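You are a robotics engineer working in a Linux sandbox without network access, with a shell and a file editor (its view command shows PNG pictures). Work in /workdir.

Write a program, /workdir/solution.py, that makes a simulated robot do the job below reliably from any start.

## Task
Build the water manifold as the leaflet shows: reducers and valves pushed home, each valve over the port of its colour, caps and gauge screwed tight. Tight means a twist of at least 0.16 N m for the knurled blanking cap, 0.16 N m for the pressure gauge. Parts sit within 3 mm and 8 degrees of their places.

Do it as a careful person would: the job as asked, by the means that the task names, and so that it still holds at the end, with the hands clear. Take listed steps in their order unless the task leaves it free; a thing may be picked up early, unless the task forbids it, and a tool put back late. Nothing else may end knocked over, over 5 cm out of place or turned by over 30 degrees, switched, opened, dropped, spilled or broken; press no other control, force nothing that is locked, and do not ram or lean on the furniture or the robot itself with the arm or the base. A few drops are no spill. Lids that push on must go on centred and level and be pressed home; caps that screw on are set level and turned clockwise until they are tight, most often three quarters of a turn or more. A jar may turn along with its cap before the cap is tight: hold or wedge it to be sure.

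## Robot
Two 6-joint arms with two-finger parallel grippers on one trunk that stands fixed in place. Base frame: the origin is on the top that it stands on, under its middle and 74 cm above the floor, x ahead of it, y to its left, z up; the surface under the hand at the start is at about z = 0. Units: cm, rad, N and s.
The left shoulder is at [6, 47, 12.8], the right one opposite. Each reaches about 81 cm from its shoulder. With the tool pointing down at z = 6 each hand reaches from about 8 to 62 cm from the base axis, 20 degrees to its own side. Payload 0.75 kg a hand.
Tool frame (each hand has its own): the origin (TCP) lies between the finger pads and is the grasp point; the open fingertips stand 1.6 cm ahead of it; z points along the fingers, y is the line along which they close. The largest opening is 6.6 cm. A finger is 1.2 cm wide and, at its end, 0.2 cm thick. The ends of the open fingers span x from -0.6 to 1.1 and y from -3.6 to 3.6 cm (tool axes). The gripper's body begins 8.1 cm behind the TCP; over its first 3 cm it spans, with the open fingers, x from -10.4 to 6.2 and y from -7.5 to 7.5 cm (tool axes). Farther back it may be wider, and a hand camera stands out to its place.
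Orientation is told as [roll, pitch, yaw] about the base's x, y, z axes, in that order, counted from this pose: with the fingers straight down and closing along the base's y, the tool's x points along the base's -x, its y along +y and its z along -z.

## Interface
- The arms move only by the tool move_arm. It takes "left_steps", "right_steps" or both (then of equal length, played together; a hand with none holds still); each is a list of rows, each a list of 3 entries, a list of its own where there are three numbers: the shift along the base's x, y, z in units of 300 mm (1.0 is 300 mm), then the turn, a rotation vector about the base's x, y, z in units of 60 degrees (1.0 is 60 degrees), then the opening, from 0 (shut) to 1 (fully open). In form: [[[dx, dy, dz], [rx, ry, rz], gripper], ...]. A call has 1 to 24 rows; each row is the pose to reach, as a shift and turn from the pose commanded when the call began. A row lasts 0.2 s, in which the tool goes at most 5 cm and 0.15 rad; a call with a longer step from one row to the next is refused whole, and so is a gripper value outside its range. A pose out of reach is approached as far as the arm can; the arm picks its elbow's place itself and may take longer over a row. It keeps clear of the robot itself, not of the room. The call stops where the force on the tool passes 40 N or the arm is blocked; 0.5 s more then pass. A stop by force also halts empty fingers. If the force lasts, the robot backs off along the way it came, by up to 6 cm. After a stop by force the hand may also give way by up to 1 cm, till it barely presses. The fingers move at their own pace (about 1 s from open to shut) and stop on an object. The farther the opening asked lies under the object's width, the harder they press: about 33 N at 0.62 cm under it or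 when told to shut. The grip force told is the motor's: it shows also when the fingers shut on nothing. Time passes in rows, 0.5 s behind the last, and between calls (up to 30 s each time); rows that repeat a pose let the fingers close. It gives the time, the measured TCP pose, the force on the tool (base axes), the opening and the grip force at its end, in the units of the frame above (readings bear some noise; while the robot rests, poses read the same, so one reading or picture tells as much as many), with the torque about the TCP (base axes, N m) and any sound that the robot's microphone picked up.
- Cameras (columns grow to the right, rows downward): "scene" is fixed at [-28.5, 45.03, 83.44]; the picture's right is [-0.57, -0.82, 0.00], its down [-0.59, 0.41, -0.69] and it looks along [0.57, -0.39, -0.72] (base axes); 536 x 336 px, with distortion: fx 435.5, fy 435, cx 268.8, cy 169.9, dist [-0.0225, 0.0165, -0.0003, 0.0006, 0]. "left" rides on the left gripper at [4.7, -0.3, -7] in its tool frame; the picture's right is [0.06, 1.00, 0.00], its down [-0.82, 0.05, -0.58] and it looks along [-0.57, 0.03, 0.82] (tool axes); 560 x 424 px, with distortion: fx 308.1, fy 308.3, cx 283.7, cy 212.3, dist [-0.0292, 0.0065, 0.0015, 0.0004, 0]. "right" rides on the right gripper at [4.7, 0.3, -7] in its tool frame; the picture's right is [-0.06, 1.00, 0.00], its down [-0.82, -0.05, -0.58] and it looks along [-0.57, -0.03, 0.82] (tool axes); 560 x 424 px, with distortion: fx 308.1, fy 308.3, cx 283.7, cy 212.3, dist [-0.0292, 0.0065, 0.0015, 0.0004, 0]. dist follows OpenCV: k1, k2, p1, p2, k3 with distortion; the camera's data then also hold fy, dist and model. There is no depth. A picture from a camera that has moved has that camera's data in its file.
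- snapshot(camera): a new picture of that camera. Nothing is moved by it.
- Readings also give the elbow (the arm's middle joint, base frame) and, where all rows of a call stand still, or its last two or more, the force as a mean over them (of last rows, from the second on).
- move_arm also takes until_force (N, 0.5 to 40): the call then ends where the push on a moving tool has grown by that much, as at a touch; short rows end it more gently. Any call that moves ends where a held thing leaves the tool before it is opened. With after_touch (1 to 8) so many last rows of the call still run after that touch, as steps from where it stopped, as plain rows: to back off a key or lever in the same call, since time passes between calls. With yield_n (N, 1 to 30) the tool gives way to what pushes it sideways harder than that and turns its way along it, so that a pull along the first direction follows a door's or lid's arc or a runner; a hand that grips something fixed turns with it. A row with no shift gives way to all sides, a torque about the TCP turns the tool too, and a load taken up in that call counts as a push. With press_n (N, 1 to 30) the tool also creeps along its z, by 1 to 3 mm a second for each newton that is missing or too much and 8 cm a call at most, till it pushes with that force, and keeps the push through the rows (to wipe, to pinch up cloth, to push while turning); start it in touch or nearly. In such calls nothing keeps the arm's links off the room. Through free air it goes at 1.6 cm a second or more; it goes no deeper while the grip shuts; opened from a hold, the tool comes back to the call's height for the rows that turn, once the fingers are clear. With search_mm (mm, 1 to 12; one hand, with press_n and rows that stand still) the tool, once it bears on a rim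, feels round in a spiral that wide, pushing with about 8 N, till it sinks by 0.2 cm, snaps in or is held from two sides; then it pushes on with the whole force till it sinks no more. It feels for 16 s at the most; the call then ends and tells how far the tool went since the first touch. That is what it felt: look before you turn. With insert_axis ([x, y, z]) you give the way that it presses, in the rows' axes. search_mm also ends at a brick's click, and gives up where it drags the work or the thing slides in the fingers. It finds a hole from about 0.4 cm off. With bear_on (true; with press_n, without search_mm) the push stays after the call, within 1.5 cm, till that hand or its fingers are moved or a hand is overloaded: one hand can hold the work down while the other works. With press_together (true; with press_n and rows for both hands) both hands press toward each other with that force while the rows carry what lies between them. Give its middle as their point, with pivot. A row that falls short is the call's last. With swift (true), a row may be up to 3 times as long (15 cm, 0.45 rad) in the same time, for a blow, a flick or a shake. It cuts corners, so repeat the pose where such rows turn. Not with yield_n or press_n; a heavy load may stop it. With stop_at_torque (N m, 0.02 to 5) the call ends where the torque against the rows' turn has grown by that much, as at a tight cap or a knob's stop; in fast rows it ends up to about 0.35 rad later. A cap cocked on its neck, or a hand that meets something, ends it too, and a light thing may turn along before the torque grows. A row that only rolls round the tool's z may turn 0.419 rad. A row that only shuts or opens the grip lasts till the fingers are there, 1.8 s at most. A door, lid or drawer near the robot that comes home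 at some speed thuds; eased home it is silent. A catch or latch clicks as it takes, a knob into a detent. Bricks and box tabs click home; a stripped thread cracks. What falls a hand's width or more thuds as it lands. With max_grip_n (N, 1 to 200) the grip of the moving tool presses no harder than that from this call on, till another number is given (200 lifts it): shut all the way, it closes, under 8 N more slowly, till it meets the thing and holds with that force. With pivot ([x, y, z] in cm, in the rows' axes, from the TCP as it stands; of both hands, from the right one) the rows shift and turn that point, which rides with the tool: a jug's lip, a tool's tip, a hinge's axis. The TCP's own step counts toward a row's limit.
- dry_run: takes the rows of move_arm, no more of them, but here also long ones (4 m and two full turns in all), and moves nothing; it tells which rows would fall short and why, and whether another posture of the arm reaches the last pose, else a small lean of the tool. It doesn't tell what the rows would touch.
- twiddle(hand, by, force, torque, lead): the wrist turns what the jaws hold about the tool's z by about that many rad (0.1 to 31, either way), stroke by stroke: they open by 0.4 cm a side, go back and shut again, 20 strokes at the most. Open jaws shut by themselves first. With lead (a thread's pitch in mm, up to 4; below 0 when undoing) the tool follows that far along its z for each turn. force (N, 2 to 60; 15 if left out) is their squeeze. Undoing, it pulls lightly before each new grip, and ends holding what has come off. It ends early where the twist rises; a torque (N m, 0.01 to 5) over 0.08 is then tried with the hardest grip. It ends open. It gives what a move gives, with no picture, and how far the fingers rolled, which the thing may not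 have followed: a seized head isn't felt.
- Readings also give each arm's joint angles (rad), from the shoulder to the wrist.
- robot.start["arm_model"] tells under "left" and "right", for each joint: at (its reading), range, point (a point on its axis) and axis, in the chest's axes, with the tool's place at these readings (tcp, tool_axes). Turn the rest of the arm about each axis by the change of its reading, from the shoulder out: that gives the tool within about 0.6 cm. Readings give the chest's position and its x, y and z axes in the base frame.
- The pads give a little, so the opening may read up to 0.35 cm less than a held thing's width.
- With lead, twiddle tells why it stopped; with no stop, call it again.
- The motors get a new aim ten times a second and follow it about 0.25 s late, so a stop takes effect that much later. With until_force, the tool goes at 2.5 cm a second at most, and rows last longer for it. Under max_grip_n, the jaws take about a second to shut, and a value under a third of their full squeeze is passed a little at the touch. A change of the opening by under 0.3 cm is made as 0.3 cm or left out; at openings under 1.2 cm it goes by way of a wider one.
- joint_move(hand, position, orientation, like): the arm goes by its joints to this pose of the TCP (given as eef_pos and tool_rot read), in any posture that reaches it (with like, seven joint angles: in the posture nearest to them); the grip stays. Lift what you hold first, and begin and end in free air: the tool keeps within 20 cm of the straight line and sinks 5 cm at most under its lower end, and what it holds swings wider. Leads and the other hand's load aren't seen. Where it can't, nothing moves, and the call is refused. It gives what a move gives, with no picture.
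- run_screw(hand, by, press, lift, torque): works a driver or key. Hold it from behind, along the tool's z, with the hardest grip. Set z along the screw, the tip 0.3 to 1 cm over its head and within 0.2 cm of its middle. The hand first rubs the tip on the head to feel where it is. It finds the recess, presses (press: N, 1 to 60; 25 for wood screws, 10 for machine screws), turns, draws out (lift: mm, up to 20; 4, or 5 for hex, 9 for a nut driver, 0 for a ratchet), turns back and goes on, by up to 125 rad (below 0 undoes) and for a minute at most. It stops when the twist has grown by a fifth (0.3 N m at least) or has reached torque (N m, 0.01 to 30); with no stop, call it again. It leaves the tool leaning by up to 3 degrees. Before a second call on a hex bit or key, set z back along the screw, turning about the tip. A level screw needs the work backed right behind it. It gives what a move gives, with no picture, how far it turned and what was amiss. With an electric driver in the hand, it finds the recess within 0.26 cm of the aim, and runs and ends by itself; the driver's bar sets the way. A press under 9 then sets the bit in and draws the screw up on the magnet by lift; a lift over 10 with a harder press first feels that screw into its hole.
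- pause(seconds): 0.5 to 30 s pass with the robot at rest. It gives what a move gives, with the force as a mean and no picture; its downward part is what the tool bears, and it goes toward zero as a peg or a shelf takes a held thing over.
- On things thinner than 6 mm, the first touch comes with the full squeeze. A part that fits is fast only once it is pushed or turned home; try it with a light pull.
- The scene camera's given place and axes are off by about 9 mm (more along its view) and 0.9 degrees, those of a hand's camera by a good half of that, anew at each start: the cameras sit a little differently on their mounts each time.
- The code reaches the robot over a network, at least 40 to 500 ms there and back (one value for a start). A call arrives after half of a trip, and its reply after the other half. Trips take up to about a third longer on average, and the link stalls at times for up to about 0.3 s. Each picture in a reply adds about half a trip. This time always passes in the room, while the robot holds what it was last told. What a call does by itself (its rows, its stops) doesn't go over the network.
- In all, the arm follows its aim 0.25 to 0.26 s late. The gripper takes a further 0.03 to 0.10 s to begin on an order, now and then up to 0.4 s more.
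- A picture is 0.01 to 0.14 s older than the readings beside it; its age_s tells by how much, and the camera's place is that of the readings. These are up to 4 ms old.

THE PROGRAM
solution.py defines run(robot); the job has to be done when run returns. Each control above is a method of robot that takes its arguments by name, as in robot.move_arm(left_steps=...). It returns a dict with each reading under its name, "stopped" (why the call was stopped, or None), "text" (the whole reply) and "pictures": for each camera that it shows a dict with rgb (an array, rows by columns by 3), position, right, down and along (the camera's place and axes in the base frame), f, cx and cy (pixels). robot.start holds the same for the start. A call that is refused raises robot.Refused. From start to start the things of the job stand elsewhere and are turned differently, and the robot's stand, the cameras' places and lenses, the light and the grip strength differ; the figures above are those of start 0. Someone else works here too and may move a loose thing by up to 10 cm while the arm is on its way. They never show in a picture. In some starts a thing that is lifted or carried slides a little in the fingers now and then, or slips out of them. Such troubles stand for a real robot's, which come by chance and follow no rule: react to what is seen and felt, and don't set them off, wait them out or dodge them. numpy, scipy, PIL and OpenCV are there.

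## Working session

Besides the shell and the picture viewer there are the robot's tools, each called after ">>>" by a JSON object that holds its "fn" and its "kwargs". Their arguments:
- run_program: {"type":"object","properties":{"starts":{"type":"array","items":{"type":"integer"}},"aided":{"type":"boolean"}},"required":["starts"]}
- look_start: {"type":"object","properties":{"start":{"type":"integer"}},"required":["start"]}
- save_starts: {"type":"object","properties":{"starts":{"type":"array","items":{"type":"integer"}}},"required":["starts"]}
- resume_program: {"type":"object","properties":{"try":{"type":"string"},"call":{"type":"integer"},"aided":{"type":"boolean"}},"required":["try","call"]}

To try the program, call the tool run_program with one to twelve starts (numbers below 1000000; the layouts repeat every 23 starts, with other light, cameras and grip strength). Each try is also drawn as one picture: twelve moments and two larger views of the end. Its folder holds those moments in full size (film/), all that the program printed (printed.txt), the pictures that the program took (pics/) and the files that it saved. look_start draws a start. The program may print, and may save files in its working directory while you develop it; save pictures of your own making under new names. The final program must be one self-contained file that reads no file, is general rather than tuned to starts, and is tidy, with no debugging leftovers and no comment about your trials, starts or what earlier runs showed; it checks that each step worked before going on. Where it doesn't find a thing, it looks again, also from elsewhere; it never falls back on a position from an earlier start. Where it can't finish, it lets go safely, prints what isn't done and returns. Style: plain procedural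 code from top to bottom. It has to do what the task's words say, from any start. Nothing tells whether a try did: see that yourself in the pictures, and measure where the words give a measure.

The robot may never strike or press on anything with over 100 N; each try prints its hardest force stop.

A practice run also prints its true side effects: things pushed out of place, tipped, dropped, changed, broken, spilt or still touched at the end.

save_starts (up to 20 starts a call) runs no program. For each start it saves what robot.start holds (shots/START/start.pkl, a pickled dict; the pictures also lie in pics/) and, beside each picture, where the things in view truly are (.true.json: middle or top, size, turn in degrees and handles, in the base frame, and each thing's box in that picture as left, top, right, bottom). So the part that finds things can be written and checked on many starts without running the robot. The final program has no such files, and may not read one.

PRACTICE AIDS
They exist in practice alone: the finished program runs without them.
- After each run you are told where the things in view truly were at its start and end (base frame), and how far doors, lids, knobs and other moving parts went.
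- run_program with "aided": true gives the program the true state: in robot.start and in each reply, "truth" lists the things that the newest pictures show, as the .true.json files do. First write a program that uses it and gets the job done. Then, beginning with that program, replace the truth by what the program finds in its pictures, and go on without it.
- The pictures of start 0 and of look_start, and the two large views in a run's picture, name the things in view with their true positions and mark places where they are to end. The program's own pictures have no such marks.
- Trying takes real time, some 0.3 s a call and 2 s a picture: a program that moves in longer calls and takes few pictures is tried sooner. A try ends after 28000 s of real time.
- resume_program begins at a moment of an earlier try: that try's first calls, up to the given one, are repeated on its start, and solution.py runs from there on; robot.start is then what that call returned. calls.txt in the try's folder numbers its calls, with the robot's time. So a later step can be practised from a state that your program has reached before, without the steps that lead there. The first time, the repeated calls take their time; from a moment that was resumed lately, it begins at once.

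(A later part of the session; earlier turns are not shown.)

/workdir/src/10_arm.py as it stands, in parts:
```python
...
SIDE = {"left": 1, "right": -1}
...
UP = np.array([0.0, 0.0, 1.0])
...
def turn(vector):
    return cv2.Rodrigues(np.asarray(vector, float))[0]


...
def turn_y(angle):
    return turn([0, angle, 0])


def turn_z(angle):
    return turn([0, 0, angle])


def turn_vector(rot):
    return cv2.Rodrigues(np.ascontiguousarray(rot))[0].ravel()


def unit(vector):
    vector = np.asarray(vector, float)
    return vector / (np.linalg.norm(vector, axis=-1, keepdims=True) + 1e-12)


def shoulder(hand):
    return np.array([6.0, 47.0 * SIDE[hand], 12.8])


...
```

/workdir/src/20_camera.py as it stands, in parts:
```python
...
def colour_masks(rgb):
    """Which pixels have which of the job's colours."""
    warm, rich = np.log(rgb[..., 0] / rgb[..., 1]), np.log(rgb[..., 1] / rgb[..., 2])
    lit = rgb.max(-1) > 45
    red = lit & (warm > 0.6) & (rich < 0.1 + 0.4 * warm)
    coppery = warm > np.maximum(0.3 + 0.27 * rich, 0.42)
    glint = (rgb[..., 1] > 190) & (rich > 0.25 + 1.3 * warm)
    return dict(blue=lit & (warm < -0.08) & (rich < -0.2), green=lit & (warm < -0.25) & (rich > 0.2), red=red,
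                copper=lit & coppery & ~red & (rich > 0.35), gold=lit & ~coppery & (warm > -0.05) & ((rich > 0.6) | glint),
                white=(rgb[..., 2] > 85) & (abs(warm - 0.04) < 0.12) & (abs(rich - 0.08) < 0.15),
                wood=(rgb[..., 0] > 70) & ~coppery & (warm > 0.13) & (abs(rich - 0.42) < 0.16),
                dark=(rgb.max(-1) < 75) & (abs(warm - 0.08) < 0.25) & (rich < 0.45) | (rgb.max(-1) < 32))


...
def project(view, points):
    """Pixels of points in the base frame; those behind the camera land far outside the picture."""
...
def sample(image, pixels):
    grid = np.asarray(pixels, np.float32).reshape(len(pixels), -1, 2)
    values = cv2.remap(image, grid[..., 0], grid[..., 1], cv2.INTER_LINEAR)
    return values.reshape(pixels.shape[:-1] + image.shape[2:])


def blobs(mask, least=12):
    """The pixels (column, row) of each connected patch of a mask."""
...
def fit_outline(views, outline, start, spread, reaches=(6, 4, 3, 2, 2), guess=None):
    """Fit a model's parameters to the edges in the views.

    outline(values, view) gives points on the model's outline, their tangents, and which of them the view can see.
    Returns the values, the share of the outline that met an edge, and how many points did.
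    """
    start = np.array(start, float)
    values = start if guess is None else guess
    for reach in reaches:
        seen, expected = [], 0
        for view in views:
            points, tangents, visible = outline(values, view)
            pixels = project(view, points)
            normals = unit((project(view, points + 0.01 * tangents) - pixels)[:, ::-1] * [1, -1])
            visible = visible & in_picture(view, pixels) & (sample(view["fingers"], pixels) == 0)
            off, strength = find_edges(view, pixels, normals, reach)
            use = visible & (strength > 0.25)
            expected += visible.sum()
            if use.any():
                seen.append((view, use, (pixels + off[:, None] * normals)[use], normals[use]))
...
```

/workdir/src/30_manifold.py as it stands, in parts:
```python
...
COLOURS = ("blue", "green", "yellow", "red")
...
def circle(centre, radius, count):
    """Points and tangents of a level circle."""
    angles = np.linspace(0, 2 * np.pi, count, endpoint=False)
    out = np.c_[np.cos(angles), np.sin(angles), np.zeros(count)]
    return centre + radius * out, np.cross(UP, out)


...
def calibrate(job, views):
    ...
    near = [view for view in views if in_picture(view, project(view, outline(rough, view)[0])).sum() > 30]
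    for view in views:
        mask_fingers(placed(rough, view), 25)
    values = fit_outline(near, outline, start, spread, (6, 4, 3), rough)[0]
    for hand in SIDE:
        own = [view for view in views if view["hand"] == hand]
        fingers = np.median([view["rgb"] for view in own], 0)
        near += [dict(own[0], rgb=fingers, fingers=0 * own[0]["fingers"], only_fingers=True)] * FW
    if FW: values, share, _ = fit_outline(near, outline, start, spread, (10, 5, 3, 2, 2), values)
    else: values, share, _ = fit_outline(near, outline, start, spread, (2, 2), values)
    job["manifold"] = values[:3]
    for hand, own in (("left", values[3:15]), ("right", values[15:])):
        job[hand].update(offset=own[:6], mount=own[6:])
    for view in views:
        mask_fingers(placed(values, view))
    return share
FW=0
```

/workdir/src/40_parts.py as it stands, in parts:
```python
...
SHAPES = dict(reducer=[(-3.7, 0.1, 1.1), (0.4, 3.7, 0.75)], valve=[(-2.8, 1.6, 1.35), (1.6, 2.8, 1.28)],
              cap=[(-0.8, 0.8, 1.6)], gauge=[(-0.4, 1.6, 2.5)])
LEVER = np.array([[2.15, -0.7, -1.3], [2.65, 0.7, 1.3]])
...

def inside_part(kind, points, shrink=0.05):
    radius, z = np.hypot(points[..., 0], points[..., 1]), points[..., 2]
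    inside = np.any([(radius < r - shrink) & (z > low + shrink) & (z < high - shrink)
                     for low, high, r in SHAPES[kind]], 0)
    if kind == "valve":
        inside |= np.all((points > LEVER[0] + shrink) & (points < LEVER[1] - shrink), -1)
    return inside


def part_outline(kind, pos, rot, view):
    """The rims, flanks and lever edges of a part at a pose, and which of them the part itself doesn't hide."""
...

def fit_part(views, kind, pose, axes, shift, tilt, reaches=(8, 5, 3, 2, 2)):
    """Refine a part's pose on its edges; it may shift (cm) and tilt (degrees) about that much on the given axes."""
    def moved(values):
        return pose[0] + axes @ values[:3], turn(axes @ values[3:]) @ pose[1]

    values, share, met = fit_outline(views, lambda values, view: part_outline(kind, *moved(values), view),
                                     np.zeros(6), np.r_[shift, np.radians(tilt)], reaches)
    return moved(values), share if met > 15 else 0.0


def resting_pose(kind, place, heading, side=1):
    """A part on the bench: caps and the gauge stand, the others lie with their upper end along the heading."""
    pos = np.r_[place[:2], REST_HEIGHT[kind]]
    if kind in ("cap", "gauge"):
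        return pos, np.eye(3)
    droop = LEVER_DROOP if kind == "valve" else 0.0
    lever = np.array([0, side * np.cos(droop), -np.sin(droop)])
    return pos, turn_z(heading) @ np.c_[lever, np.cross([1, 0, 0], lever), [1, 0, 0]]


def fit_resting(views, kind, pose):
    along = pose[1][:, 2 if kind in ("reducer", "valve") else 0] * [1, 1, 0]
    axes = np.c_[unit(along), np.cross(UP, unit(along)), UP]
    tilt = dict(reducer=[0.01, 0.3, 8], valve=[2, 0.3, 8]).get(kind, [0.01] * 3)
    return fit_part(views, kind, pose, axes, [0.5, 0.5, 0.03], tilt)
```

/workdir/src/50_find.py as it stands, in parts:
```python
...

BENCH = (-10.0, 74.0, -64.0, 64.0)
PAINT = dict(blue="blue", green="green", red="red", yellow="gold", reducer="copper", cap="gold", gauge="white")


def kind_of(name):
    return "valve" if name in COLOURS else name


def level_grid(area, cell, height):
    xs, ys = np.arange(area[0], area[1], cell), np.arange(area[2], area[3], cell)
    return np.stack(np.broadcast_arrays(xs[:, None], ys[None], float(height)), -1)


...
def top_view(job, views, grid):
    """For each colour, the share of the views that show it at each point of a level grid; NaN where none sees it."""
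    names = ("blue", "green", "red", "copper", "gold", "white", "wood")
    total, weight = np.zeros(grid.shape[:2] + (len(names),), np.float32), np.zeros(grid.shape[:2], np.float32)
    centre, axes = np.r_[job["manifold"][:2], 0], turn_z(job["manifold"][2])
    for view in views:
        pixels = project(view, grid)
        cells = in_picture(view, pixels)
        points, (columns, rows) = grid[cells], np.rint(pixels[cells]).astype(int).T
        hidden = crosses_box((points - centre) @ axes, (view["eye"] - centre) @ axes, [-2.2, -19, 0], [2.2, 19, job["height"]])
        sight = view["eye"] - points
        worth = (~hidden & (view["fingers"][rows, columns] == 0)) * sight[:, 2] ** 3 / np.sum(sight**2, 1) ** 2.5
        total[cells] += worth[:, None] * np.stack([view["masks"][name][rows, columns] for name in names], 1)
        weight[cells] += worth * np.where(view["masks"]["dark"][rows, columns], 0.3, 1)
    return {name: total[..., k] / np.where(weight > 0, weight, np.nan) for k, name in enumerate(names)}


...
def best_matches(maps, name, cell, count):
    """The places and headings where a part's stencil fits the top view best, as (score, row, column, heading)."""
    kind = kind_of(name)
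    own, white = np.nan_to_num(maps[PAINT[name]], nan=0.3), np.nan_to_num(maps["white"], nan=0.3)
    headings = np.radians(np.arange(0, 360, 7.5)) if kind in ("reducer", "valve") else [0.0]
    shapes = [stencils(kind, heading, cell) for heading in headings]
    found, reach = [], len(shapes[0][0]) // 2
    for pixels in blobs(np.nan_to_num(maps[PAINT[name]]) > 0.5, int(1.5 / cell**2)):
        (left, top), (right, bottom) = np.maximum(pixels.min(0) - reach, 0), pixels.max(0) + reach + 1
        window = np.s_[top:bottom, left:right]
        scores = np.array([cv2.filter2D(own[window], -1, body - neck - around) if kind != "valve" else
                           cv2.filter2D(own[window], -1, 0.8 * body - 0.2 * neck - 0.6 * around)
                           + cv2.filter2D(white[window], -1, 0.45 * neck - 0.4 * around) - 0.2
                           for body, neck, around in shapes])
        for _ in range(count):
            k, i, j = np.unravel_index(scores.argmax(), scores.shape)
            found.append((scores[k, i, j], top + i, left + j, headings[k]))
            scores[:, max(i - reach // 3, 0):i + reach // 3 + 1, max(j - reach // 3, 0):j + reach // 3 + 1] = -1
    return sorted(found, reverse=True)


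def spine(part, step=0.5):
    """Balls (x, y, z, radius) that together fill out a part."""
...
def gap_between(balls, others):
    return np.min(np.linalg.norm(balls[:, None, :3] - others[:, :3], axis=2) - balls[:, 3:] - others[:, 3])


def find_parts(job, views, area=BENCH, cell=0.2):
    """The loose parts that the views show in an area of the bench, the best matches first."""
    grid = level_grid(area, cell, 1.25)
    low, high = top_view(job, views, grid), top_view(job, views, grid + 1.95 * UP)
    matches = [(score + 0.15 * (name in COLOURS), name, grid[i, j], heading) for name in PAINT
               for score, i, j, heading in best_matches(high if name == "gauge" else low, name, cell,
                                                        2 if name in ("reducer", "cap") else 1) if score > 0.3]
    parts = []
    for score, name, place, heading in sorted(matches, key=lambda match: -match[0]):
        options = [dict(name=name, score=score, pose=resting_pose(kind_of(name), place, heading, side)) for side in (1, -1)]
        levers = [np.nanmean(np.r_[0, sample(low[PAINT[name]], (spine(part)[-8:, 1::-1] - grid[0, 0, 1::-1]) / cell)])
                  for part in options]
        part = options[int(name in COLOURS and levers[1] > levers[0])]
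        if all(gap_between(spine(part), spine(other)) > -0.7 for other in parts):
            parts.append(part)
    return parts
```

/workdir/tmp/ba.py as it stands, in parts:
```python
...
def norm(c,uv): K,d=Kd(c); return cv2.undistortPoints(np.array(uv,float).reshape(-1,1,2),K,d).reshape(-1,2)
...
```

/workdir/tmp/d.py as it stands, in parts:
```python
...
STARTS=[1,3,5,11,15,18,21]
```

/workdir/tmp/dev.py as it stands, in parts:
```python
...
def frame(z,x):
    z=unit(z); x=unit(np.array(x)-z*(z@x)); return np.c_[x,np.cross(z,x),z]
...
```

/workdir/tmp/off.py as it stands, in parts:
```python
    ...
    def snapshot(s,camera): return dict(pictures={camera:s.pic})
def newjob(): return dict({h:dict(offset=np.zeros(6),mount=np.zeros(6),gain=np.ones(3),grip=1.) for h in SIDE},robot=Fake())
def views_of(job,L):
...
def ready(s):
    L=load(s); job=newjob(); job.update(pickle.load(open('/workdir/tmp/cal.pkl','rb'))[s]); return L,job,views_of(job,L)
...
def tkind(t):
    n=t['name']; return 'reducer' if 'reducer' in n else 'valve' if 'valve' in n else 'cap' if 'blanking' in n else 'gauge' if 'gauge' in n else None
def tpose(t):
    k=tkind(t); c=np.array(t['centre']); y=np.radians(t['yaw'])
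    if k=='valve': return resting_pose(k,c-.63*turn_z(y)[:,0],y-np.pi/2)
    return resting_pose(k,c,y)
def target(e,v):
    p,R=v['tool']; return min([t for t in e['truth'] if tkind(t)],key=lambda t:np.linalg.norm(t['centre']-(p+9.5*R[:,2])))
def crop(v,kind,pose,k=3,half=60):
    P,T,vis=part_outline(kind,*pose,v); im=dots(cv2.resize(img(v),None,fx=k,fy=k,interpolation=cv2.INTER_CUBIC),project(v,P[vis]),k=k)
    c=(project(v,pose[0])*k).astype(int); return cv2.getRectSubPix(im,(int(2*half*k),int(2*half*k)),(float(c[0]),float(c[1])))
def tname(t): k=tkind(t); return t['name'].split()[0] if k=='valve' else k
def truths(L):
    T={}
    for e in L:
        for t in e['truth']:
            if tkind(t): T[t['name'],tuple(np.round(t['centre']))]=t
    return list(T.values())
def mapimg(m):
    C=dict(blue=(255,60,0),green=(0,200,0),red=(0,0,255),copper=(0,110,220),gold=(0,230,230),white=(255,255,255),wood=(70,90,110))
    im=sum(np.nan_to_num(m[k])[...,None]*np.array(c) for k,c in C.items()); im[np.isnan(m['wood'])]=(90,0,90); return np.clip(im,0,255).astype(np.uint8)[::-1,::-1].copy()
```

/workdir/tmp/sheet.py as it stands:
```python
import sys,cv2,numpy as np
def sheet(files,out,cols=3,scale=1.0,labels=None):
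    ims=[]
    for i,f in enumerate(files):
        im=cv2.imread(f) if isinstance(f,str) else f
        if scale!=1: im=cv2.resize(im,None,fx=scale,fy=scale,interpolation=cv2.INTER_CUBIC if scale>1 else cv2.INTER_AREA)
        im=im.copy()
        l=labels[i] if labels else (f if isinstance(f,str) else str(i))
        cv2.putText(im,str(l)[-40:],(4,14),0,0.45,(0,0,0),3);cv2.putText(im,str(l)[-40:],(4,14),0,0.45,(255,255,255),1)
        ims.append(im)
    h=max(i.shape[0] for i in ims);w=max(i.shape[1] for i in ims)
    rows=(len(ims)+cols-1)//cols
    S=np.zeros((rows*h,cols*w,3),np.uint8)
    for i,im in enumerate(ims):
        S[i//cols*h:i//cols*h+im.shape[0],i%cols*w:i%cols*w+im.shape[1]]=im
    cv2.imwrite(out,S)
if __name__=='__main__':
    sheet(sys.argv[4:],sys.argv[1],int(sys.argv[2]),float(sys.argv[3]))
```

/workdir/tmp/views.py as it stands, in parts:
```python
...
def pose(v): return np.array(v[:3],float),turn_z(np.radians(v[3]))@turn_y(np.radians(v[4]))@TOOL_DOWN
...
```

```bash
cd /workdir; ls runs | tr '\n' ' '; ls runs/014_start0; tail -12 runs/014_start0/calls.txt | cut -c1-220; tail -14 runs/014_start0/out.txt | cut -c1-260; echo; tail -14 runs/015_start0/calls.txt | cut -c1-220; tail -12 runs/015_start0/out.txt | cut -c1-260
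```

```text
002_start1 004_start0 005_start0 005_start23 006_start0 007_start0 008_start4 009_start4 010_start0 011_start0 012_start0 013_start0 014_start0 015_start0 016_start0 017_start0 018_start0 019_start0 020_start0 021_start0 022_start1 022_start11 022_start15 022_start16 022_start17 022_start18 022_start2 022_start21 022_start3 022_start5 022_start6 022_start8 calls.txt
film
film.png
out.txt
pics
printed.txt
solution.py
40 57.4 s move_arm
41 57.6 s snapshot
42 59.8 s move_arm
43 60.1 s snapshot
44 62.6 s move_arm
45 62.8 s snapshot
46 64.2 s move_arm
47 64.5 s snapshot
48 65.8 s move_arm
49 66.0 s snapshot
50 67.3 s move_arm
51 67.6 s snapshot
press 5 t 54.9 real 140 tcp [27.74 -8.05 12.63] z [ 0. -0. -1.] F [2.4, 2.0, 5.9] M [-0.32, 0.12, -0.01] w 1.35  {}
      [([28.0, -8.0, 9.9], 83.0, 0)]
press 10 t 57.4 real 148 tcp [27.77 -8.01 11.42] z [ 0.    0.01 -1.  ] F [2.2, 3.3, 17.6] M [-0.58, 0.25, 0.0] w 1.35  {}
      [([28.0, -8.0, 8.8], 83.0, 0)]
press 20 t 59.8 real 157 tcp [27.85 -7.95 11.44] z [ 0.01  0.02 -1.  ] F [0.6, -1.1, 23.8] M [-0.59, 0.24, -0.04] w 1.35  {}
      [([28.0, -7.9, 8.8], 82.0, 1)]
press 30 t 62.6 real 168 tcp [27.9  -8.05 10.72] z [ 0.01  0.02 -1.  ] F [-2.8, -6.3, 37.1] M [-0.82, 0.29, -0.04] w 1.35  {'heard': 'snap'}
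      [([28.0, -8.0, 8.7], 82.0, 0)]
push t 64.2 real 174 tcp [27.93 -8.07 10.72] z [ 0.01  0.02 -1.  ] F [-3.8, -5.9, 0.4] M [0.26, -0.16, -0.01] w 1.35 stopped in row 2 (right hand): the force on the tool passed its limit at 45 N (the readings are from after the stop); the commanded pose is now
      [([28.0, -8.0, 8.7], 82.0, 0)]
push t 65.8 real 180 tcp [27.91 -8.1  10.72] z [ 0.01  0.02 -1.  ] F [0.2, -1.5, 2.9] M [-0.08, 0.09, -0.01] w 1.35  {'stops so far': '1, the hardest at 45 N'}
      [([28.0, -8.0, 8.7], 82.0, 0)]
push t 67.3 real 186 tcp [27.91 -8.1  10.72] z [ 0.01  0.02 -1.  ] F [0.8, 2.0, 7.2] M [-0.5, 0.3, -0.01] w 1.35  {'stops so far': '1, the hardest at 45 N'}
      [([28.0, -8.0, 8.7], 82.0, 0)]

76 115.8 s move_arm
77 121.3 s move_arm
78 122.9 s move_arm
79 123.2 s snapshot
80 124.9 s move_arm
81 126.1 s move_arm
82 127.3 s move_arm
83 127.5 s snapshot
84 130.1 s move_arm
85 130.3 s snapshot
86 132.4 s move_arm
87 132.7 s snapshot
88 134.8 s move_arm
89 135.0 s snapshot
  settle  [-1.1  0.3  2.9]
     truth [([27.3, -7.8, 18.3], -103.0, 3)]
off [ 0.06  0.17 -2.39]
  settle  [-0.5  2.  27. ] [-1.9  0.5  3.3] [0.6 0.2 1.1] [ 0.2 -0.6 -0.7]
over t 127.3 real 322 tcp [27.96 -8.24 17.92] z [-0.  0. -1.] F [0.9, 1.4, 4.8] M [-0.28, 0.24, 0.03] w 2.52  {'stops so far': '1, the hardest at 45 N'}
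      [([27.3, -8.1, 15.4], -103.0, 2)]
press 8 t 130.1 real 331 tcp [27.94 -8.13 16.36] z [-0.    0.01 -1.  ] F [1.7, 3.3, 9.9] M [-0.23, 0.27, 0.0] w 2.52  {'stops so far': '1, the hardest at 45 N'}
      [([27.3, -7.9, 14.0], -103.0, 2)]
press 16 t 132.4 real 342 tcp [27.95 -8.13 16.08] z [ 0.01  0.02 -1.  ] F [2.5, 3.7, 21.5] M [-0.58, 0.46, 0.01] w 2.52  {'stops so far': '1, the hardest at 45 N'}
      [([27.3, -7.9, 13.7], -103.0, 2)]
press 24 t 134.8 real 351 tcp [28.03 -8.08 15.57] z [ 0.01  0.03 -1.  ] F [0.8, 3.2, 29.0] M [-0.64, 0.43, -0.06] w 2.52  {'heard': 'snap', 'stops so far': '1, the hardest at 45 N'}
      [([27.3, -7.9, 13.2], -102.0, 1)]
```

```bash
cd /workdir; for r in 021; do sed -n '/^def run/,$p' runs/${r}_start0/solution.py 2>/dev/null | cut -c1-260; tail -32 runs/${r}_start0/out.txt | cut -c1-230; done
```

```text
def run(robot):
    job=mkjob(robot); D=TOOL_DOWN; h='right'
    R=turn_z(np.radians(-140))@D; port=np.array([28,-8,16.0]); regrip(job,h,port,R); rel(job,h,port)
    series(job,h,'along',.14,5); rel(job,h,port)
    series(job,h,'loosen',-.28,6); rel(job,h,port) if 0 else None
    series(job,h,'run',.14,5)
    send(job,h,[row(job,h)]*8,press_n=20); series(job,h,'run pressed',.14,5); rel(job,h,port)
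    regrip(job,h,port,R)
    series(job,h,'along',.14,6); rel(job,h,port)
    spin(job,h,1.6,.4); rel(job,h,port)
    for k in range(3):
        send(job,h,[row(job,h,[.6,0,0])]*2); series(job,h,'side %d'%k,.14,5); rel(job,h,port)
    grip(job,h,4.8); st(job,h,port+3*UP,frame(-UP,tool_pose(job,h)[1][:,0]),.3); rel(job,h,port)
  grip 4.6 4.62 0.1
  settle  [ -3.8   1.5 -15. ] [  6.1  -0.8 -10.8] [ 0.5  0.4 -2.5]
  settle  [-0.2 -0.8  9.8] [-0.5 -1.7 -1.1] [-1.   1.4  1.5] [-0.8  1.7  1.5] [ 0.  -0.5  0. ]
  grip 0 3.12 33.1
      valve -105.0 1 13.2 red 82.0 cap [28.0, -8.1, 15.6] rel 146.0 tcp [27.97 -8.11 16.86] [-0. -0. -1.]
along [17. 13. 14. 13. 15.] mean 0.138 [1.7, 3.5, 4.0] 3.12
      valve -143.0 1 13.2 red 82.0 cap [27.9, -8.1, 15.6] rel 145.0 tcp [27.88 -8.08 16.89] [-0. -0. -1.]
loosen [-15. -14. -16. -18. -11. -11.] mean -0.140 [-1.0, -4.6, 0.3] 3.12
run [12. 12. 11. 19. 13.] mean 0.135 [-0.1, -2.5, 1.1] 3.12
run pressed [20. 18. 18. 18. 22.] mean 0.190 [0.9, -0.4, 21.8] 3.09
      valve -162.0 0 13.2 red 82.0 cap [28.0, -8.0, 15.6] rel 142.0 tcp [28.   -8.02 16.62] [ 0.05  0.01 -1.  ]
  grip 4.6 4.59 0.1
  settle  [  0.1  -0.1 -15.2] [ -5.7  -1.7 -23.7] [2.9 1.  1.7] [ 1.4 -0.7  0.3]
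  settle  [-1.5  0.5 13.2] [0.4 0.2 0.2]
  grip 0 3.12 32.8
along [11. 17. 14. 16. 10. 19.] mean 0.153 [3.7, 5.1, 8.8] 3.12
      valve 150.0 1 13.2 red 82.0 cap [27.9, -8.0, 15.6] rel 143.0 tcp [28.04 -7.97 17.02] [ 0.01 -0.01 -1.  ]
      valve 59.0 1 13.2 red 82.0 cap [27.9, -7.9, 15.6] rel 143.0 tcp [27.92 -8.04 16.97] [ 0.01 -0.02 -1.  ]
side 0 [15. 15. 16. 15. 14.] mean 0.149 [-5.7, -8.7, 1.5] 3.12
      valve 19.0 2 13.3 red 82.0 cap [28.0, -7.9, 15.6] rel 143.0 tcp [27.9  -7.93 16.97] [ 0.01 -0.03 -1.  ]
side 1 [18. 13. 17. 14. 16.] mean 0.150 [-11.5, -15.9, -0.2] 3.15
      valve -14.0 2 13.3 red 82.0 cap [28.1, -7.9, 15.6] rel 141.0 tcp [28.11 -7.84 16.86] [ 0.02 -0.05 -1.  ]
side 2 [ 7. 28. 29. 30. 31.] mean 0.295 [-15.0, -23.0, 1.6] 3.12
      valve -28.0 2 13.3 red 82.0 cap [28.2, -7.9, 15.6] rel 134.0 tcp [28.45 -8.09 16.92] [ 0.04 -0.09 -0.99]
  grip 4.8 4.83 0.1
  settle  [ 16.5  -1.2 -24.4] [-0.8  0.5 -0.8]
      valve -28.0 2 13.3 red 82.0 cap [28.1, -7.9, 15.6] rel 134.0 tcp [27.92 -7.95 18.92] [ 0. -0. -1.]
```

```bash
cd /workdir; sed -n '/^def last/,/^def run/p' runs/021_start0/solution.py | cut -c1-250; for r in 016 018 019; do echo == $r; sed -n '/^def run/,$p' runs/${r}_start0/solution.py | cut -c1-220; done; grep -v -e settle -e grip runs/019_start0/out.txt | head -24 | cut -c1-200
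```

```text
def last(job): return job['reply']['text'].split('\n')[-1]
def spin(job,h,by,step,p=None,**kw):
    q0=joints(job,h); lag=joint_lag(job,h); n=int(np.ceil(abs(by)/step-1e-6))
    aims=[q0-lag+np.r_[0,0,0,0,0,by*(k+1)/n] for k in range(n)]
    return send(job,h,rows_through(job,h,aims+aims[-1:]*2),**kw)
def near(job,h,port):
    s=job['robot'].snapshot(camera=h); log('      ',[(t['name'][:5],t['centre'],t['yaw'],t['tilt']) for t in s['truth'] if np.linalg.norm(np.array(t['centre'][:2])-port[:2])<2])
def series(job,h,tag,by,n,**kw):
    v=[]
    for k in range(n):
        r=spin(job,h,by,.14,**kw); v.append(-np.array(r[h+'_moment'])@tool_pose(job,h)[1][:,2])
    log(tag,np.round(np.array(v)*100),'mean %.3f'%np.mean(v[1:]),r[h+'_contact_force'],r[h+'_grip_width'])

def rel(job,h,port):
    s=job['robot'].snapshot(camera=h); T={t['name'][:5]:t for t in s['truth'] if np.linalg.norm(np.array(t['centre'][:2])-port[:2])<2}
    log('      valve',T['blue ']['yaw'],T['blue ']['tilt'],T['blue ']['centre'][2],'red',T['coppe']['yaw'],'cap',T['knurl']['centre'],'rel',(T['knurl']['yaw']-T['blue ']['yaw'])%360,'tcp',tool_pose(job,h)[0],tool_pose(job,h)[1][:,2])
def regrip(job,h,port,R):
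    grip(job,h,4.6,max_grip_n=200); p,Q=tool_pose(job,h); st(job,h,port+2.2*UP,frame(-UP,Q[:,0]),.3)
    goto(job,h,port+2.2*UP,R)
    st(job,h,port+1.0*UP,R,.12); grip(job,h,0)
def run(robot):
== 016
def run(robot):
    job=mkjob(robot); D=TOOL_DOWN; h='right'; job[h]['grip']=0
    st(job,h,[27.96,-8.1,15.6],D,.15); show(job,h,'relaxed')
    for k in range(4):
        roll(job,h,-.06,.02); show(job,h,'rolled %.3f'%joints(job,h)[5],'blue' if k%2 else None)
    grip(job,h,4.6); line(job,h,np.array([28,-8,21.]),D,2); show(job,h,'off','blue')
    c=np.array([41.7,-6.2,2.0]); goto(job,h,[38,-8,20],D); R=turn_z(np.radians(120))@D; goto(job,h,c+4*UP,R,.2); line(job,h,c,R); st(job,h,c,R,.15); grip(job,h,0); show(job,h,'cap','cap')
    line(job,h,np.array([38,-7,21]),R,3); port=np.array([28,-8,16.0]); goto(job,h,port+4*UP,R,.2); t=tr(job,h,'cap'); off=np.array(t['centre'])-tool_pose(job,h)[0]; log('off',off)
    st(job,h,port+(.8+.4)*UP-off,R,.08); show(job,h,'over','cap')
    send(job,h,[row(job,h)]*8,press_n=6); show(job,h,'pressed','cap')
    for k in range(6):
        p=tool_pose(job,h)[0]
        for i in range(4):
            r=roll(job,h,1.05,.15,.02,stop_at_torque=.2,max_grip_n=20); show(job,h,'  turned q5 %.2f'%joints(job,h)[5])
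            if r['stopped']: break
        tr(job,h,'cap'); tr(job,h,'blue')
        if r['stopped']:
            for i in range(3):
                r=roll(job,h,.04,.02); show(job,h,'  more %.3f'%joints(job,h)[5])
            tr(job,h,'blue'); break
        grip(job,h,4.4); p=np.r_[port[:2]-off[:2]*0,p[2]-.1]; goto(job,h,p+.2*UP,R,.15); grip(job,h,0); show(job,h,'gripped')
    grip(job,h,5); line(job,h,port+8*UP,tool_pose(job,h)[1]); show(job,h,'end','cap')
== 018
def run(robot):
    job=mkjob(robot); D=TOOL_DOWN; cmd={}; REC=[]
    for h in SIDE: job[h]['offset']=np.zeros(6); cmd[h]=(read_pose(robot.start,h)[0],D.copy())
    mv=robot.move_arm
    class W:
        def move_arm(s,**k):
            r=mv(**k)
            for h in SIDE:
                if h+'_steps' in k:
                    l=k[h+'_steps'][-1]; cmd[h]=(cmd[h][0]+np.array(l[0])*30,turn(np.array(l[1])*np.pi/3)@cmd[h][1])
            return r
    job['robot']=W()
    def rep(h,tag):
        q=joints(job,h); lag=joint_lag(job,h); c=inverse(h,*cmd[h]); p,R=forward(h,q-lag)
        REC.append((h,tag,q,lag,cmd[h],job['reply'][h+'_contact_force'],job['reply'][h+'_moment']))
        log(h,tag,'q',q,'lag',np.degrees(lag),'est-cmd',np.degrees(q-lag-c),'dp',p-cmd[h][0],'dR',np.degrees(turn_vector(R@cmd[h][1].T)))
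    for h in ('right','left'):
        s=SIDE[h]; rep(h,'start')
        for P,yaw in (([28,8*s,18],0),([20,28*s,12],0),([45,25*s,10],40),([28,8*s,18],0),([14,20*s,22],-60),([35,45*s,15],0),([28,8*s,18],0)):
            R=turn_z(np.radians(yaw))@D; goto(job,h,P,R); rep(h,'arr'); nudge(job,h,inverse(h,np.array(P,float)-[0,0,.0],R)); rep(h,'  nud')
        for by in (-3,3,1.5,-1.5):
            z=cmd[h][1][:,2]; n=8; send(job,h,[row(job,h,[0,0,0],z*by*(k+1)/n) for k in range(n)]); rep(h,'roll'); log('      z',tool_pose(job,h)[1][:,2].round(3),tool_pose(job,h)[0])
        goto(job,h,[25,30*s,22],D)
    pickle.dump(REC,open('rec.pkl','wb'))
== 019
def run(robot):
    job=mkjob(robot); D=TOOL_DOWN; h='right'
    R=turn_z(np.radians(-140))@D; port=np.array([28,-8,16.0]); grip(job,h,4.6,max_grip_n=200)
    goto(job,h,port+5*UP,R); line(job,h,port+1.2*UP,R); st(job,h,port+1.2*UP,R,.15); grip(job,h,0); show(job,h,'gripped q5 %.2f'%joints(job,h)[5])
    try: r=spin(job,h,5.0,.36,press_n=3,stop_at_torque=.1)
    except robot.Refused as e: log(e); r=spin(job,h,3.3,.14,press_n=3,stop_at_torque=.1)
    show(job,h,'  q5 %.2f'%joints(job,h)[5]); near(job,h,port)
    for stroke in range(2):
        grip(job,h,4.4)
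        try: spin(job,h,-2.6-joints(job,h)[5],.4)
        except robot.Refused as e: log(e); goto(job,h,port+1.2*UP,R)
        show(job,h,'back'); st(job,h,port+1.0*UP,R,.15); grip(job,h,0)
        for k in range(12):
            r=spin(job,h,.42,.14,press_n=3); show(job,h,'  q5 %.2f'%joints(job,h)[5])
            if k%3==2 or r['right_moment'][2]>.13: near(job,h,port)
            if r['right_moment'][2]>.5 or r['right_grip_width']<2.9: return
  q5 2.21 t 241.6 real 67 tcp [27.89 -8.08 17.11] z [ 0.02  0.02 -1.  ] F [-1.0, 0.7, 3.6] M [-0.23, 0.21, 0.04] w 3.12  {'stops so far': '1, the hardest at 45 N'}
       [('blue ', [27.3, -8.1, 13.2], -90.0, 1), ('coppe', [28.0, -8.0, 8.7], 82.0, 0), ('knurl', [28.0, -8.1, 15.9], -106.0, 2)]
back t 246.5 real 81 tcp [28.14 -8.35 16.94] z [ 0.01  0.01 -1.  ] F [-0.7, -2.2, 0.8] M [-0.28, 0.27, -0.04] w 4.41  {'stops so far': '1, the hardest at 45 N'}
  q5 -2.38 t 250.7 real 93 tcp [28.03 -7.97 17.02] z [-0.  0. -1.] F [-1.5, -3.2, 6.0] M [-0.26, 0.29, 0.05] w 3.12  {'stops so far': '1, the hardest at 45 N'}
  q5 -1.95 t 252.1 real 98 tcp [28.03 -7.92 17.02] z [ 0.01 -0.   -1.  ] F [2.0, 2.5, 16.1] M [-0.5, 0.39, 0.04] w 3.12  {'stops so far': '1, the hardest at 45 N'}
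  q5 -1.53 t 253.5 real 102 tcp [27.99 -7.94 17.03] z [ 0.02 -0.01 -1.  ] F [-5.0, -10.9, 1.7] M [0.41, -0.01, 0.03] w 3.12  {'stops so far': '1, the hardest at 45 N'}
       [('blue ', [27.3, -7.9, 13.2], -91.0, 1), ('coppe', [28.0, -8.0, 8.7], 82.0, 0), ('knurl', [28.0, -7.9, 15.9], -178.0, 1)]
  q5 -1.10 t 255.4 real 113 tcp [27.99 -7.95 16.94] z [ 0.03 -0.02 -1.  ] F [-0.9, -3.5, 13.0] M [-0.17, 0.22, 0.05] w 3.12  {'stops so far': '1, the hardest at 45 N'}
  q5 -0.67 t 256.7 real 120 tcp [27.88 -7.88 17.01] z [ 0.04 -0.03 -1.  ] F [-7.7, -13.3, 4.0] M [0.39, 0.2, 0.03] w 3.15  {'stops so far': '1, the hardest at 45 N'}
  q5 -0.24 t 258.1 real 127 tcp [27.8  -7.88 16.97] z [ 0.05 -0.03 -1.  ] F [-1.2, -2.1, 14.0] M [-0.29, 0.63, 0.01] w 3.15  {'stops so far': '1, the hardest at 45 N'}
       [('blue ', [27.3, -7.9, 13.2], -91.0, 2), ('coppe', [28.0, -8.0, 8.7], 82.0, 0), ('knurl', [27.9, -7.9, 15.9], 110.0, 2)]
  q5 0.19 t 259.9 real 136 tcp [27.8  -7.88 16.87] z [ 0.06 -0.04 -1.  ] F [-4.0, -7.0, 7.8] M [-0.02, 0.47, -0.02] w 3.15  {'stops so far': '1, the hardest at 45 N'}
  q5 0.62 t 261.5 real 143 tcp [27.79 -7.81 16.95] z [ 0.08 -0.05 -1.  ] F [-4.0, -7.7, 8.5] M [0.04, 0.48, 0.01] w 3.15  {'stops so far': '1, the hardest at 45 N'}
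  q5 1.04 t 262.8 real 153 tcp [27.86 -7.83 16.89] z [ 0.09 -0.06 -0.99] F [-0.2, -0.8, 10.2] M [-0.32, 0.31, -0.01] w 3.15  {'stops so far': '1, the hardest at 45 N'}
       [('blue ', [27.3, -7.9, 13.2], -92.0, 2), ('coppe', [28.0, -8.0, 8.7], 82.0, 0), ('knurl', [28.0, -7.8, 15.8], 37.0, 2)]
  q5 1.46 t 264.6 real 165 tcp [27.75 -7.8  16.91] z [ 0.1  -0.06 -0.99] F [-4.6, -7.9, 5.1] M [-0.09, 0.15, 0.04] w 3.12  {'stops so far': '1, the hardest at 45 N'}
  q5 1.89 t 266.0 real 172 tcp [27.77 -7.84 16.78] z [ 0.11 -0.07 -0.99] F [-3.4, -4.6, 11.2] M [-0.3, 0.3, 0.04] w 3.15  {'stops so far': '1, the hardest at 45 N'}
  q5 2.32 t 267.4 real 180 tcp [27.68 -7.83 16.72] z [ 0.12 -0.08 -0.99] F [-3.8, -6.6, 8.1] M [0.1, 0.38, 0.07] w 3.15  {'stops so far': '1, the hardest at 45 N'}
       [('blue ', [27.3, -8.0, 13.2], -93.0, 2), ('coppe', [28.0, -8.0, 8.7], 82.0, 0), ('knurl', [27.8, -8.0, 15.8], -35.0, 2)]
back t 273.2 real 199 tcp [27.83 -7.83 15.99] z [ 0.11 -0.09 -0.99] F [-6.5, -14.1, -4.6] M [0.38, -0.07, 0.02] w 4.35  {'stops so far': '1, the hardest at 45 N'}
  q5 -2.37 t 277.2 real 213 tcp [28.11 -7.97 17.06] z [ 0.01  0.   -1.  ] F [4.4, 8.4, 3.5] M [-0.35, 0.37, 0.08] w 3.12  {'stops so far': '1, the hardest at 45 N'}
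  q5 -1.95 t 278.5 real 218 tcp [28.13 -8.02 17.08] z [ 0.02  0.01 -1.  ] F [5.3, 8.9, 8.6] M [-0.54, 0.39, 0.08] w 3.12  {'stops so far': '1, the hardest at 45 N'}
  q5 -1.52 t 279.9 real 224 tcp [28.14 -8.06 17.05] z [ 0.03  0.   -1.  ] F [0.1, -1.5, 6.6] M [0.01, 0.21, 0.08] w 3.12  {'stops so far': '1, the hardest at 45 N'}
       [('blue ', [27.3, -8.0, 13.2], -93.0, 0), ('coppe', [28.0, -8.0, 8.7], 82.0, 0), ('knurl', [28.0, -8.0, 15.7], -106.0, 0)]
```

```bash
cd /workdir && python3 - <<'E'
s=open('src/50_find.py').read()
s=s.replace('''BENCH = (-10.0, 74.0, -64.0, 64.0)
PAINT = dict(blue="blue", green="green", red="red", yellow="gold", reducer="copper", cap="gold", gauge="white")


def kind_of(name):
    return "valve" if name in COLOURS else name

''','''BENCH = (-10.0, 74.0, -64.0, 64.0)

''')
s=s.replace('''[-2.2, -19, 0], [2.2, 19, job["height"]])''','''-bulk * [1, 1, 0], bulk)''').replace('''    for view in views:
        pixels = project(view, grid)''','''    bulk = np.array([2.9, 19, 16.8] if job["mounted"] else [2.2, 19, 7.6])
    for view in views:
        pixels = project(view, grid)''')
a=s.index('def find_parts')
s=s[:a]+'''def find_parts(job, views, area=BENCH, cell=0.2):
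    """The loose parts that the views show in an area of the bench, the best matches first."""
    grid = level_grid(area, cell, 1.25)
    low, high = top_view(job, views, grid), top_view(job, views, grid + 1.95 * UP)
    matches = [(score + 0.15 * (name in COLOURS), name, grid[i, j], heading) for name in PAINT
               for score, i, j, heading in best_matches(high if name == "gauge" else low, name, cell,
                                                        2 if name in ("reducer", "cap") else 1) if score > 0.42]

    def share(colour, points):
        values = sample(low[colour], (points[:, 1::-1] - grid[0, 0, 1::-1]) / cell)
        return np.mean(values[np.isfinite(values)]) if np.isfinite(values).any() else 0.0

    parts = []
    for score, name, place, heading in sorted(matches, key=lambda match: -match[0]):
        part = max((dict(name=name, score=score, pose=resting_pose(kind_of(name), place, heading, side))
                    for side in (1, -1)), key=lambda option: share(PAINT[name], spine(option)[-8:]))
        on_bench = share("wood", circle(place, 4.2, 36)[0]) > 0.4 and box_gap(job["scenery"], np.r_[place, 0][None]) > 0
        if on_bench and all(gap_between(spine(part), spine(other)) > -0.7 for other in parts):
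            parts.append(part)
    return parts


def box(centre, half, axes=np.eye(3), rounding=0.0):
    return np.array(centre, float), np.array(half, float), axes, rounding


def box_gap(boxes, balls):
    """The least distance from any of the balls to any of the boxes."""
    centres, halves, axes, roundings = (np.array(column) for column in zip(*boxes))
    out = abs((balls[None, :, :3] - centres[:, None]) @ axes) - halves[:, None]
    distance = np.linalg.norm(np.maximum(out, 0), axis=2) + np.minimum(out.max(2), 0)
    return np.min(distance - roundings[:, None] - balls[:, 3])


def find_scenery(job, views, cell=0.4):
    """Boxes round the robot's stand, the leaflet and the carton."""
    boxes = [box([0, 0, 0], [0, 0, 90], rounding=2.6), box([0, 0, 2], [0, 0, 3], rounding=4.6)]
    for hand in SIDE:
        boxes += [box(shoulder(hand) * [1, 1, 0], [7, 7, 0], rounding=3.0), box(shoulder(hand), [0, 0, 13], rounding=6.5)]
    grid = level_grid((36, 72, -58, 58), cell, 0)
    maps = [top_view(job, [view], grid) for view in views]
    covered = ~np.any([m["wood"] > 0.5 for m in maps], 0) & np.any([np.isfinite(m["wood"]) for m in maps], 0)
    white, green = (np.any([m[colour] > 0.5 for m in maps], 0) & covered for colour in ("white", "green"))
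    sheet = cv2.morphologyEx(cv2.morphologyEx((white & (abs(grid[..., 1]) < 44)).astype(np.uint8), cv2.MORPH_CLOSE,
                                              np.ones((3, 3))), cv2.MORPH_OPEN, np.ones((7, 21)))
    for pixels in sorted(blobs(sheet, 500), key=len)[-1:]:
        points = grid[pixels[:, 1], pixels[:, 0]]
        frames = [turn_z(yaw) for yaw in np.radians(np.arange(-30, 31))]
        axes = max(frames, key=lambda frame: np.sum(points @ frame[:, 0] < np.min(points @ frame[:, 0]) + 1.5))
        local = points @ axes
        front = local[:, 0].min() - 0.5
        ends = local[local[:, 0] < front + 2.5, 1]
        face = axes @ turn_y(np.radians(23))
        boxes.append(box(axes @ [front, (ends.min() + ends.max()) / 2, 0] + face @ [10, 0, 15], [10, np.ptp(ends) / 2 + 0.5, 15], face))
    for pixels in blobs(cv2.dilate(green.astype(np.uint8), np.ones((3, 3))), 60):
        points = grid[pixels[:, 1], pixels[:, 0]]
        low, high = points.min(0), points.max(0) + [5, 0, 11]
        if np.ptp(points, axis=0).max() > 9:
            boxes.append(box((low + high) / 2, (high - low) / 2))
    return boxes
'''
s=s.replace('''    headings = np.radians(np.arange(0, 360, 7.5))''','''    headings = np.radians(np.arange(0, 360, 7.5))''')
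open('src/50_find.py','w').write(s)

s=open('src/20_camera.py').read()
s=s.replace('''    return dict(blue=lit''','''    copper = cv2.morphologyEx((lit & coppery & ~red & (rich > 0.35)).astype(np.uint8), cv2.MORPH_OPEN, np.ones((2, 2)))
    gleam = cv2.morphologyEx(copper, cv2.MORPH_CLOSE, cv2.getStructuringElement(cv2.MORPH_ELLIPSE, (21, 21))) > 0
    return dict(blue=lit''').replace('''copper=lit & coppery & ~red & (rich > 0.35),''','''copper=(copper > 0) | gleam & (rgb[..., 0] > 190) & ~red,''')
open('src/20_camera.py','w').write(s)

s=open('src/40_parts.py').read()
s=s.replace('''

def inside_part''','''PAINT = dict(blue="blue", green="green", red="red", yellow="gold", reducer="copper", cap="gold", gauge="white")


def kind_of(name):
    return "valve" if name in COLOURS else name


def inside_part''')
a=s.index('def fit_part'); b=s.index('def resting_pose'); c=s.index('def fit_resting')
s=s[:a]+'''def colour_scorer(view, name):
    """A function that tells, for a pose, how well the picture's colours fill the part's silhouette (1 at best)."""
    kind, masks = kind_of(name), view["masks"]
    free = (view["fingers"] == 0) & ~masks["dark"]
    worth = {paint: (free * (2.0 * masks[paint] - 1)).astype(np.float32) for paint in (PAINT[name], "white")}
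    shape = [(1.6, 1.6, 2.22)] if kind == "gauge" else SHAPES[kind]
    solids = [np.r_[circle([0, 0, low], r, 14)[0], circle([0, 0, high], r, 14)[0]] for low, high, r in shape]
    paints = [PAINT[name]] * len(solids)
    if kind == "valve":
        solids.append(np.array([[x, y, z] for x in LEVER[:, 0] for y in LEVER[:, 1] for z in LEVER[:, 2]]))
        paints = [PAINT[name], "white", PAINT[name]]

    def score(pos, rot):
        labels = np.zeros(free.shape, np.uint8)
        for k in np.argsort([-np.linalg.norm(pos + rot @ solid.mean(0) - view["eye"]) for solid in solids]):
            hull = cv2.convexHull(np.rint(4 * project(view, solids[k] @ rot.T + pos)).astype(np.int32))
            cv2.fillConvexPoly(labels, hull, 1 + (paints[k] == "white"), shift=2)
        left, top, width, height = cv2.boundingRect(labels)
        window = np.s_[top:top + height, left:left + width]
        total = worth[PAINT[name]][window][labels[window] == 1].sum() + worth["white"][window][labels[window] == 2].sum()
        return total, np.count_nonzero(labels[window][free[window]]) + 1

    return score


def locate(view, name, pose, axes, shift, tilt):
    """A part's pose in a view, from a guess that is off by about so many cm and degrees on the given axes.

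    Also returns how sure it is, from 0 to 1: the share of the outline that meets an edge, if the colours agree.
    """
    def moved(values):
        return pose[0] + axes @ values[:3], turn(axes @ values[3:]) @ pose[1]

    def outline(values, view):
        return part_outline(kind_of(name), *moved(values), view)

    score, spread = colour_scorer(view, name), np.r_[shift, np.radians(tilt)]
    area, rough, scatter = score(*pose)[1], np.zeros(6), spread
    draws = np.random.default_rng(0)
    for _ in range(6):
        tries = np.r_[[rough], rough + scatter * draws.standard_normal((70, 6))]
        merits = [score(*moved(values))[0] / area - 0.004 * np.sum((values / spread) ** 2) for values in tries]
        best = tries[np.argsort(merits)[-8:]]
        rough, scatter = best[-3:].mean(0), 0.6 * best.std(0) + 0.3 * scatter
    fits = [fit_outline([view], outline, np.zeros(6), spread, (5, 3, 2, 2), guess) for guess in (rough, np.zeros(6))]
    values, share, met = max(fits, key=lambda fit: fit[2])
    total, area = score(*moved(values))
    return moved(values), share if met > 15 and total > 0.3 * area else 0.0


'''+s[b:c]+'''def locate_resting(view, part):
    kind = kind_of(part["name"])
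    along = unit(part["pose"][1][:, 2 if kind in ("reducer", "valve") else 0] * [1, 1, 0])
    tilt = dict(reducer=[0.01, 0.1, 5], valve=[1, 0.1, 5]).get(kind, [0.01] * 3)
    return locate(view, part["name"], part["pose"], np.c_[along, np.cross(UP, along), UP], [0.3, 0.3, 0.03], tilt)
'''
open('src/40_parts.py','w').write(s)
s=open('src/30_manifold.py').read()
s=s.replace("] * FW","] * 2").replace("    if FW: values","    values").replace("    else: values, share, _ = fit_outline(near, outline, start, spread, (2, 2), values)\n","").replace("FW=0\n","")
open('src/30_manifold.py','w').write(s)
E
cd tmp; sed -i "s/robot=Fake())/robot=Fake(),mounted=[])/" off.py; cat >> off.py <<'E'
def rigid(A,B):
    a,b=A[:,:2]-A[:,:2].mean(0),B[:,:2]-B[:,:2].mean(0); t=np.arctan2(np.sum(a[:,0]*b[:,1]-a[:,1]*b[:,0]),np.sum(a*b)); R=turn_z(t); return R,(B.mean(0)-R@A.mean(0))*[1,1,0]
def boxdraw(im,boxes,cell=.25):
    g=level_grid(BENCH,cell,0)
    for z,col in((.5,(255,0,255)),(15,(255,255,0))):
        P=np.c_[(g+z*UP).reshape(-1,3),np.zeros(g.size//3)]; m=np.zeros(len(P),bool)
        for c,hf,ax,r in boxes: m|=np.linalg.norm(np.maximum(abs((P[:,:3]-c)@ax)-hf,0),axis=1)<=r
        cv2.drawContours(im,cv2.findContours(m.reshape(g.shape[:2])[::-1,::-1].astype(np.uint8).copy(),cv2.RETR_LIST,cv2.CHAIN_APPROX_NONE)[0],-1,col,1)
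    return im
E
cat > c10.py <<'E'
from off import *
ims=[]; ALL=[]; cr=[]; W={}
for s in STARTS:
    L,job,V=ready(s); t0=time.time(); job['scenery']=find_scenery(job,V[:14]); P=find_parts(job,V[:14]); T=truths(L); o=[]; n=0; t1=time.time()-t0
    for p in P:
        t=min(T,key=lambda t:np.linalg.norm(tpose(t)[0]-p['pose'][0])+9*(tname(t)!=p['name'])); d=np.linalg.norm(tpose(t)[0]-p['pose'][0])
        ok=d<2 and tname(t)==p['name']; n+=ok; ang=np.degrees(np.linalg.norm(turn_vector(tpose(t)[1].T@p['pose'][1])))
        if not ok or ang>9 or p['score']<.6: o.append('%s %.2f%s'%(p['name'][:4],p['score'],('' if ang<9 else '(%d)'%ang) if ok else ' FALSE%s'%p['pose'][0][:2].round()))
    ims.append(boxdraw(mapimg(top_view(job,V[:14],level_grid(BENCH,.25,1.25))),job['scenery']))
    F=[]; t0=time.time()
    for e,v in zip(L[14:],V[14:]):
        t=target(e,v); p0=tpose(t); c=p0[0]; Q=[q for q in find_parts(job,[v],(c[0]-13,c[0]+13,c[1]-13,c[1]+13)) if q['name']==tname(t) and np.linalg.norm(q['pose'][0]-c)<2]
        if not Q: o.append('MISS '+tname(t)); continue
        p,sh=locate_resting(v,Q[0]); F.append((tkind(t),p0,p,sh,Q[0]['score'],v))
        if sh<.55: cr.append(crop(v,tkind(t),p,2,65))
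    R,d=rigid(np.array([f[1][0] for f in F]),np.array([f[2][0] for f in F]))
    E=[np.r_[p[0]-R@p0[0]-d,np.degrees(turn_vector(p[1]@(R@p0[1]).T))@R@p0[1]*(k in('valve','reducer')),sh,sc] for k,p0,p,sh,sc,v in F]; ALL+=[(f[0],e) for f,e in zip(F,E)]; E=np.array(E)
    print(s,n,round(t1),round((time.time()-t0)/len(F),1),', '.join(o),'| rigid',d[:2],np.degrees(turn_vector(R)[2]).round(2),np.degrees(job['manifold'][2]).round(2),'max',abs(E).max(0)[:2],E.min(0)[-2:])
    W[s]=dict(parts=P,scenery=job['scenery'],manifold=job['manifold'])
for k in SHAPES:
    E=np.array([e for kk,e in ALL if kk==k]); print(k,E.mean(0),E.std(0))
sheet(ims[:6],'a.png',3,1,STARTS); sheet(cr[:12],'b.png',6,1); pickle.dump(W,open('worlds.pkl','wb'))
E
python3 c10.py
```

```text
1 13 4 0.7 cap 0.60, gaug 0.57 FALSE[ 46. -64.], gaug 0.44 FALSE[25. -8.] | rigid [ 0.28 -0.12] -0.82 -0.3 max [0.29 0.29] [0.47 0.8 ]
3 13 4 0.7 gaug 0.47 FALSE[74. 37.] | rigid [0.79 0.05] 0.31 0.29 max [0.08 0.14] [0.47 0.82]
5 13 4 0.8  | rigid [ 0.42 -0.05] -0.39 -0.37 max [0.11 0.15] [0.59 0.81]
11 13 4 0.8 gaug 0.44 FALSE[ 49. -34.] | rigid [-0.34  0.3 ] 0.01 -0.07 max [0.21 0.16] [0.62 0.83]
15 11 3 0.8 redu 0.82 FALSE[11. 34.], redu 0.75 FALSE[ 7. 25.], cap 0.55, gaug 0.47 FALSE[65. 40.] | rigid [-1.03  0.19] 0.82 1.42 max [0.39 0.48] [0.57 0.77]
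18 13 4 0.8 gaug 0.53 FALSE[ 74. -23.], gaug 0.49 FALSE[ 41. -55.] | rigid [0.14 0.15] -0.99 -0.92 max [0.12 0.08] [0.48 0.71]
21 13 4 0.7 redu 0.74(94), gaug 0.43 FALSE[71. 17.] | rigid [ 0.27 -0.09] 0.43 0.62 max [0.23 0.29] [0.54 0.79]
reducer [-0.01  0.01 -0.06  0.01  3.34  0.    0.8   0.85] [ 0.13  0.14  0.03  0.02 16.76  0.    0.06  0.04]
valve [-0.01  0.01 -0.01 -0.28  1.38 -0.56  0.7   1.01] [0.12 0.11 0.05 0.16 0.59 1.4  0.05 0.03]
cap [ 0.03 -0.01 -0.02  0.    0.    0.    0.65  0.84] [0.1  0.13 0.01 0.   0.   0.   0.08 0.02]
gauge [-0.02 -0.05  0.02  0.    0.    0.    0.86  0.87] [0.06 0.17 0.02 0.   0.   0.   0.16 0.03]
```

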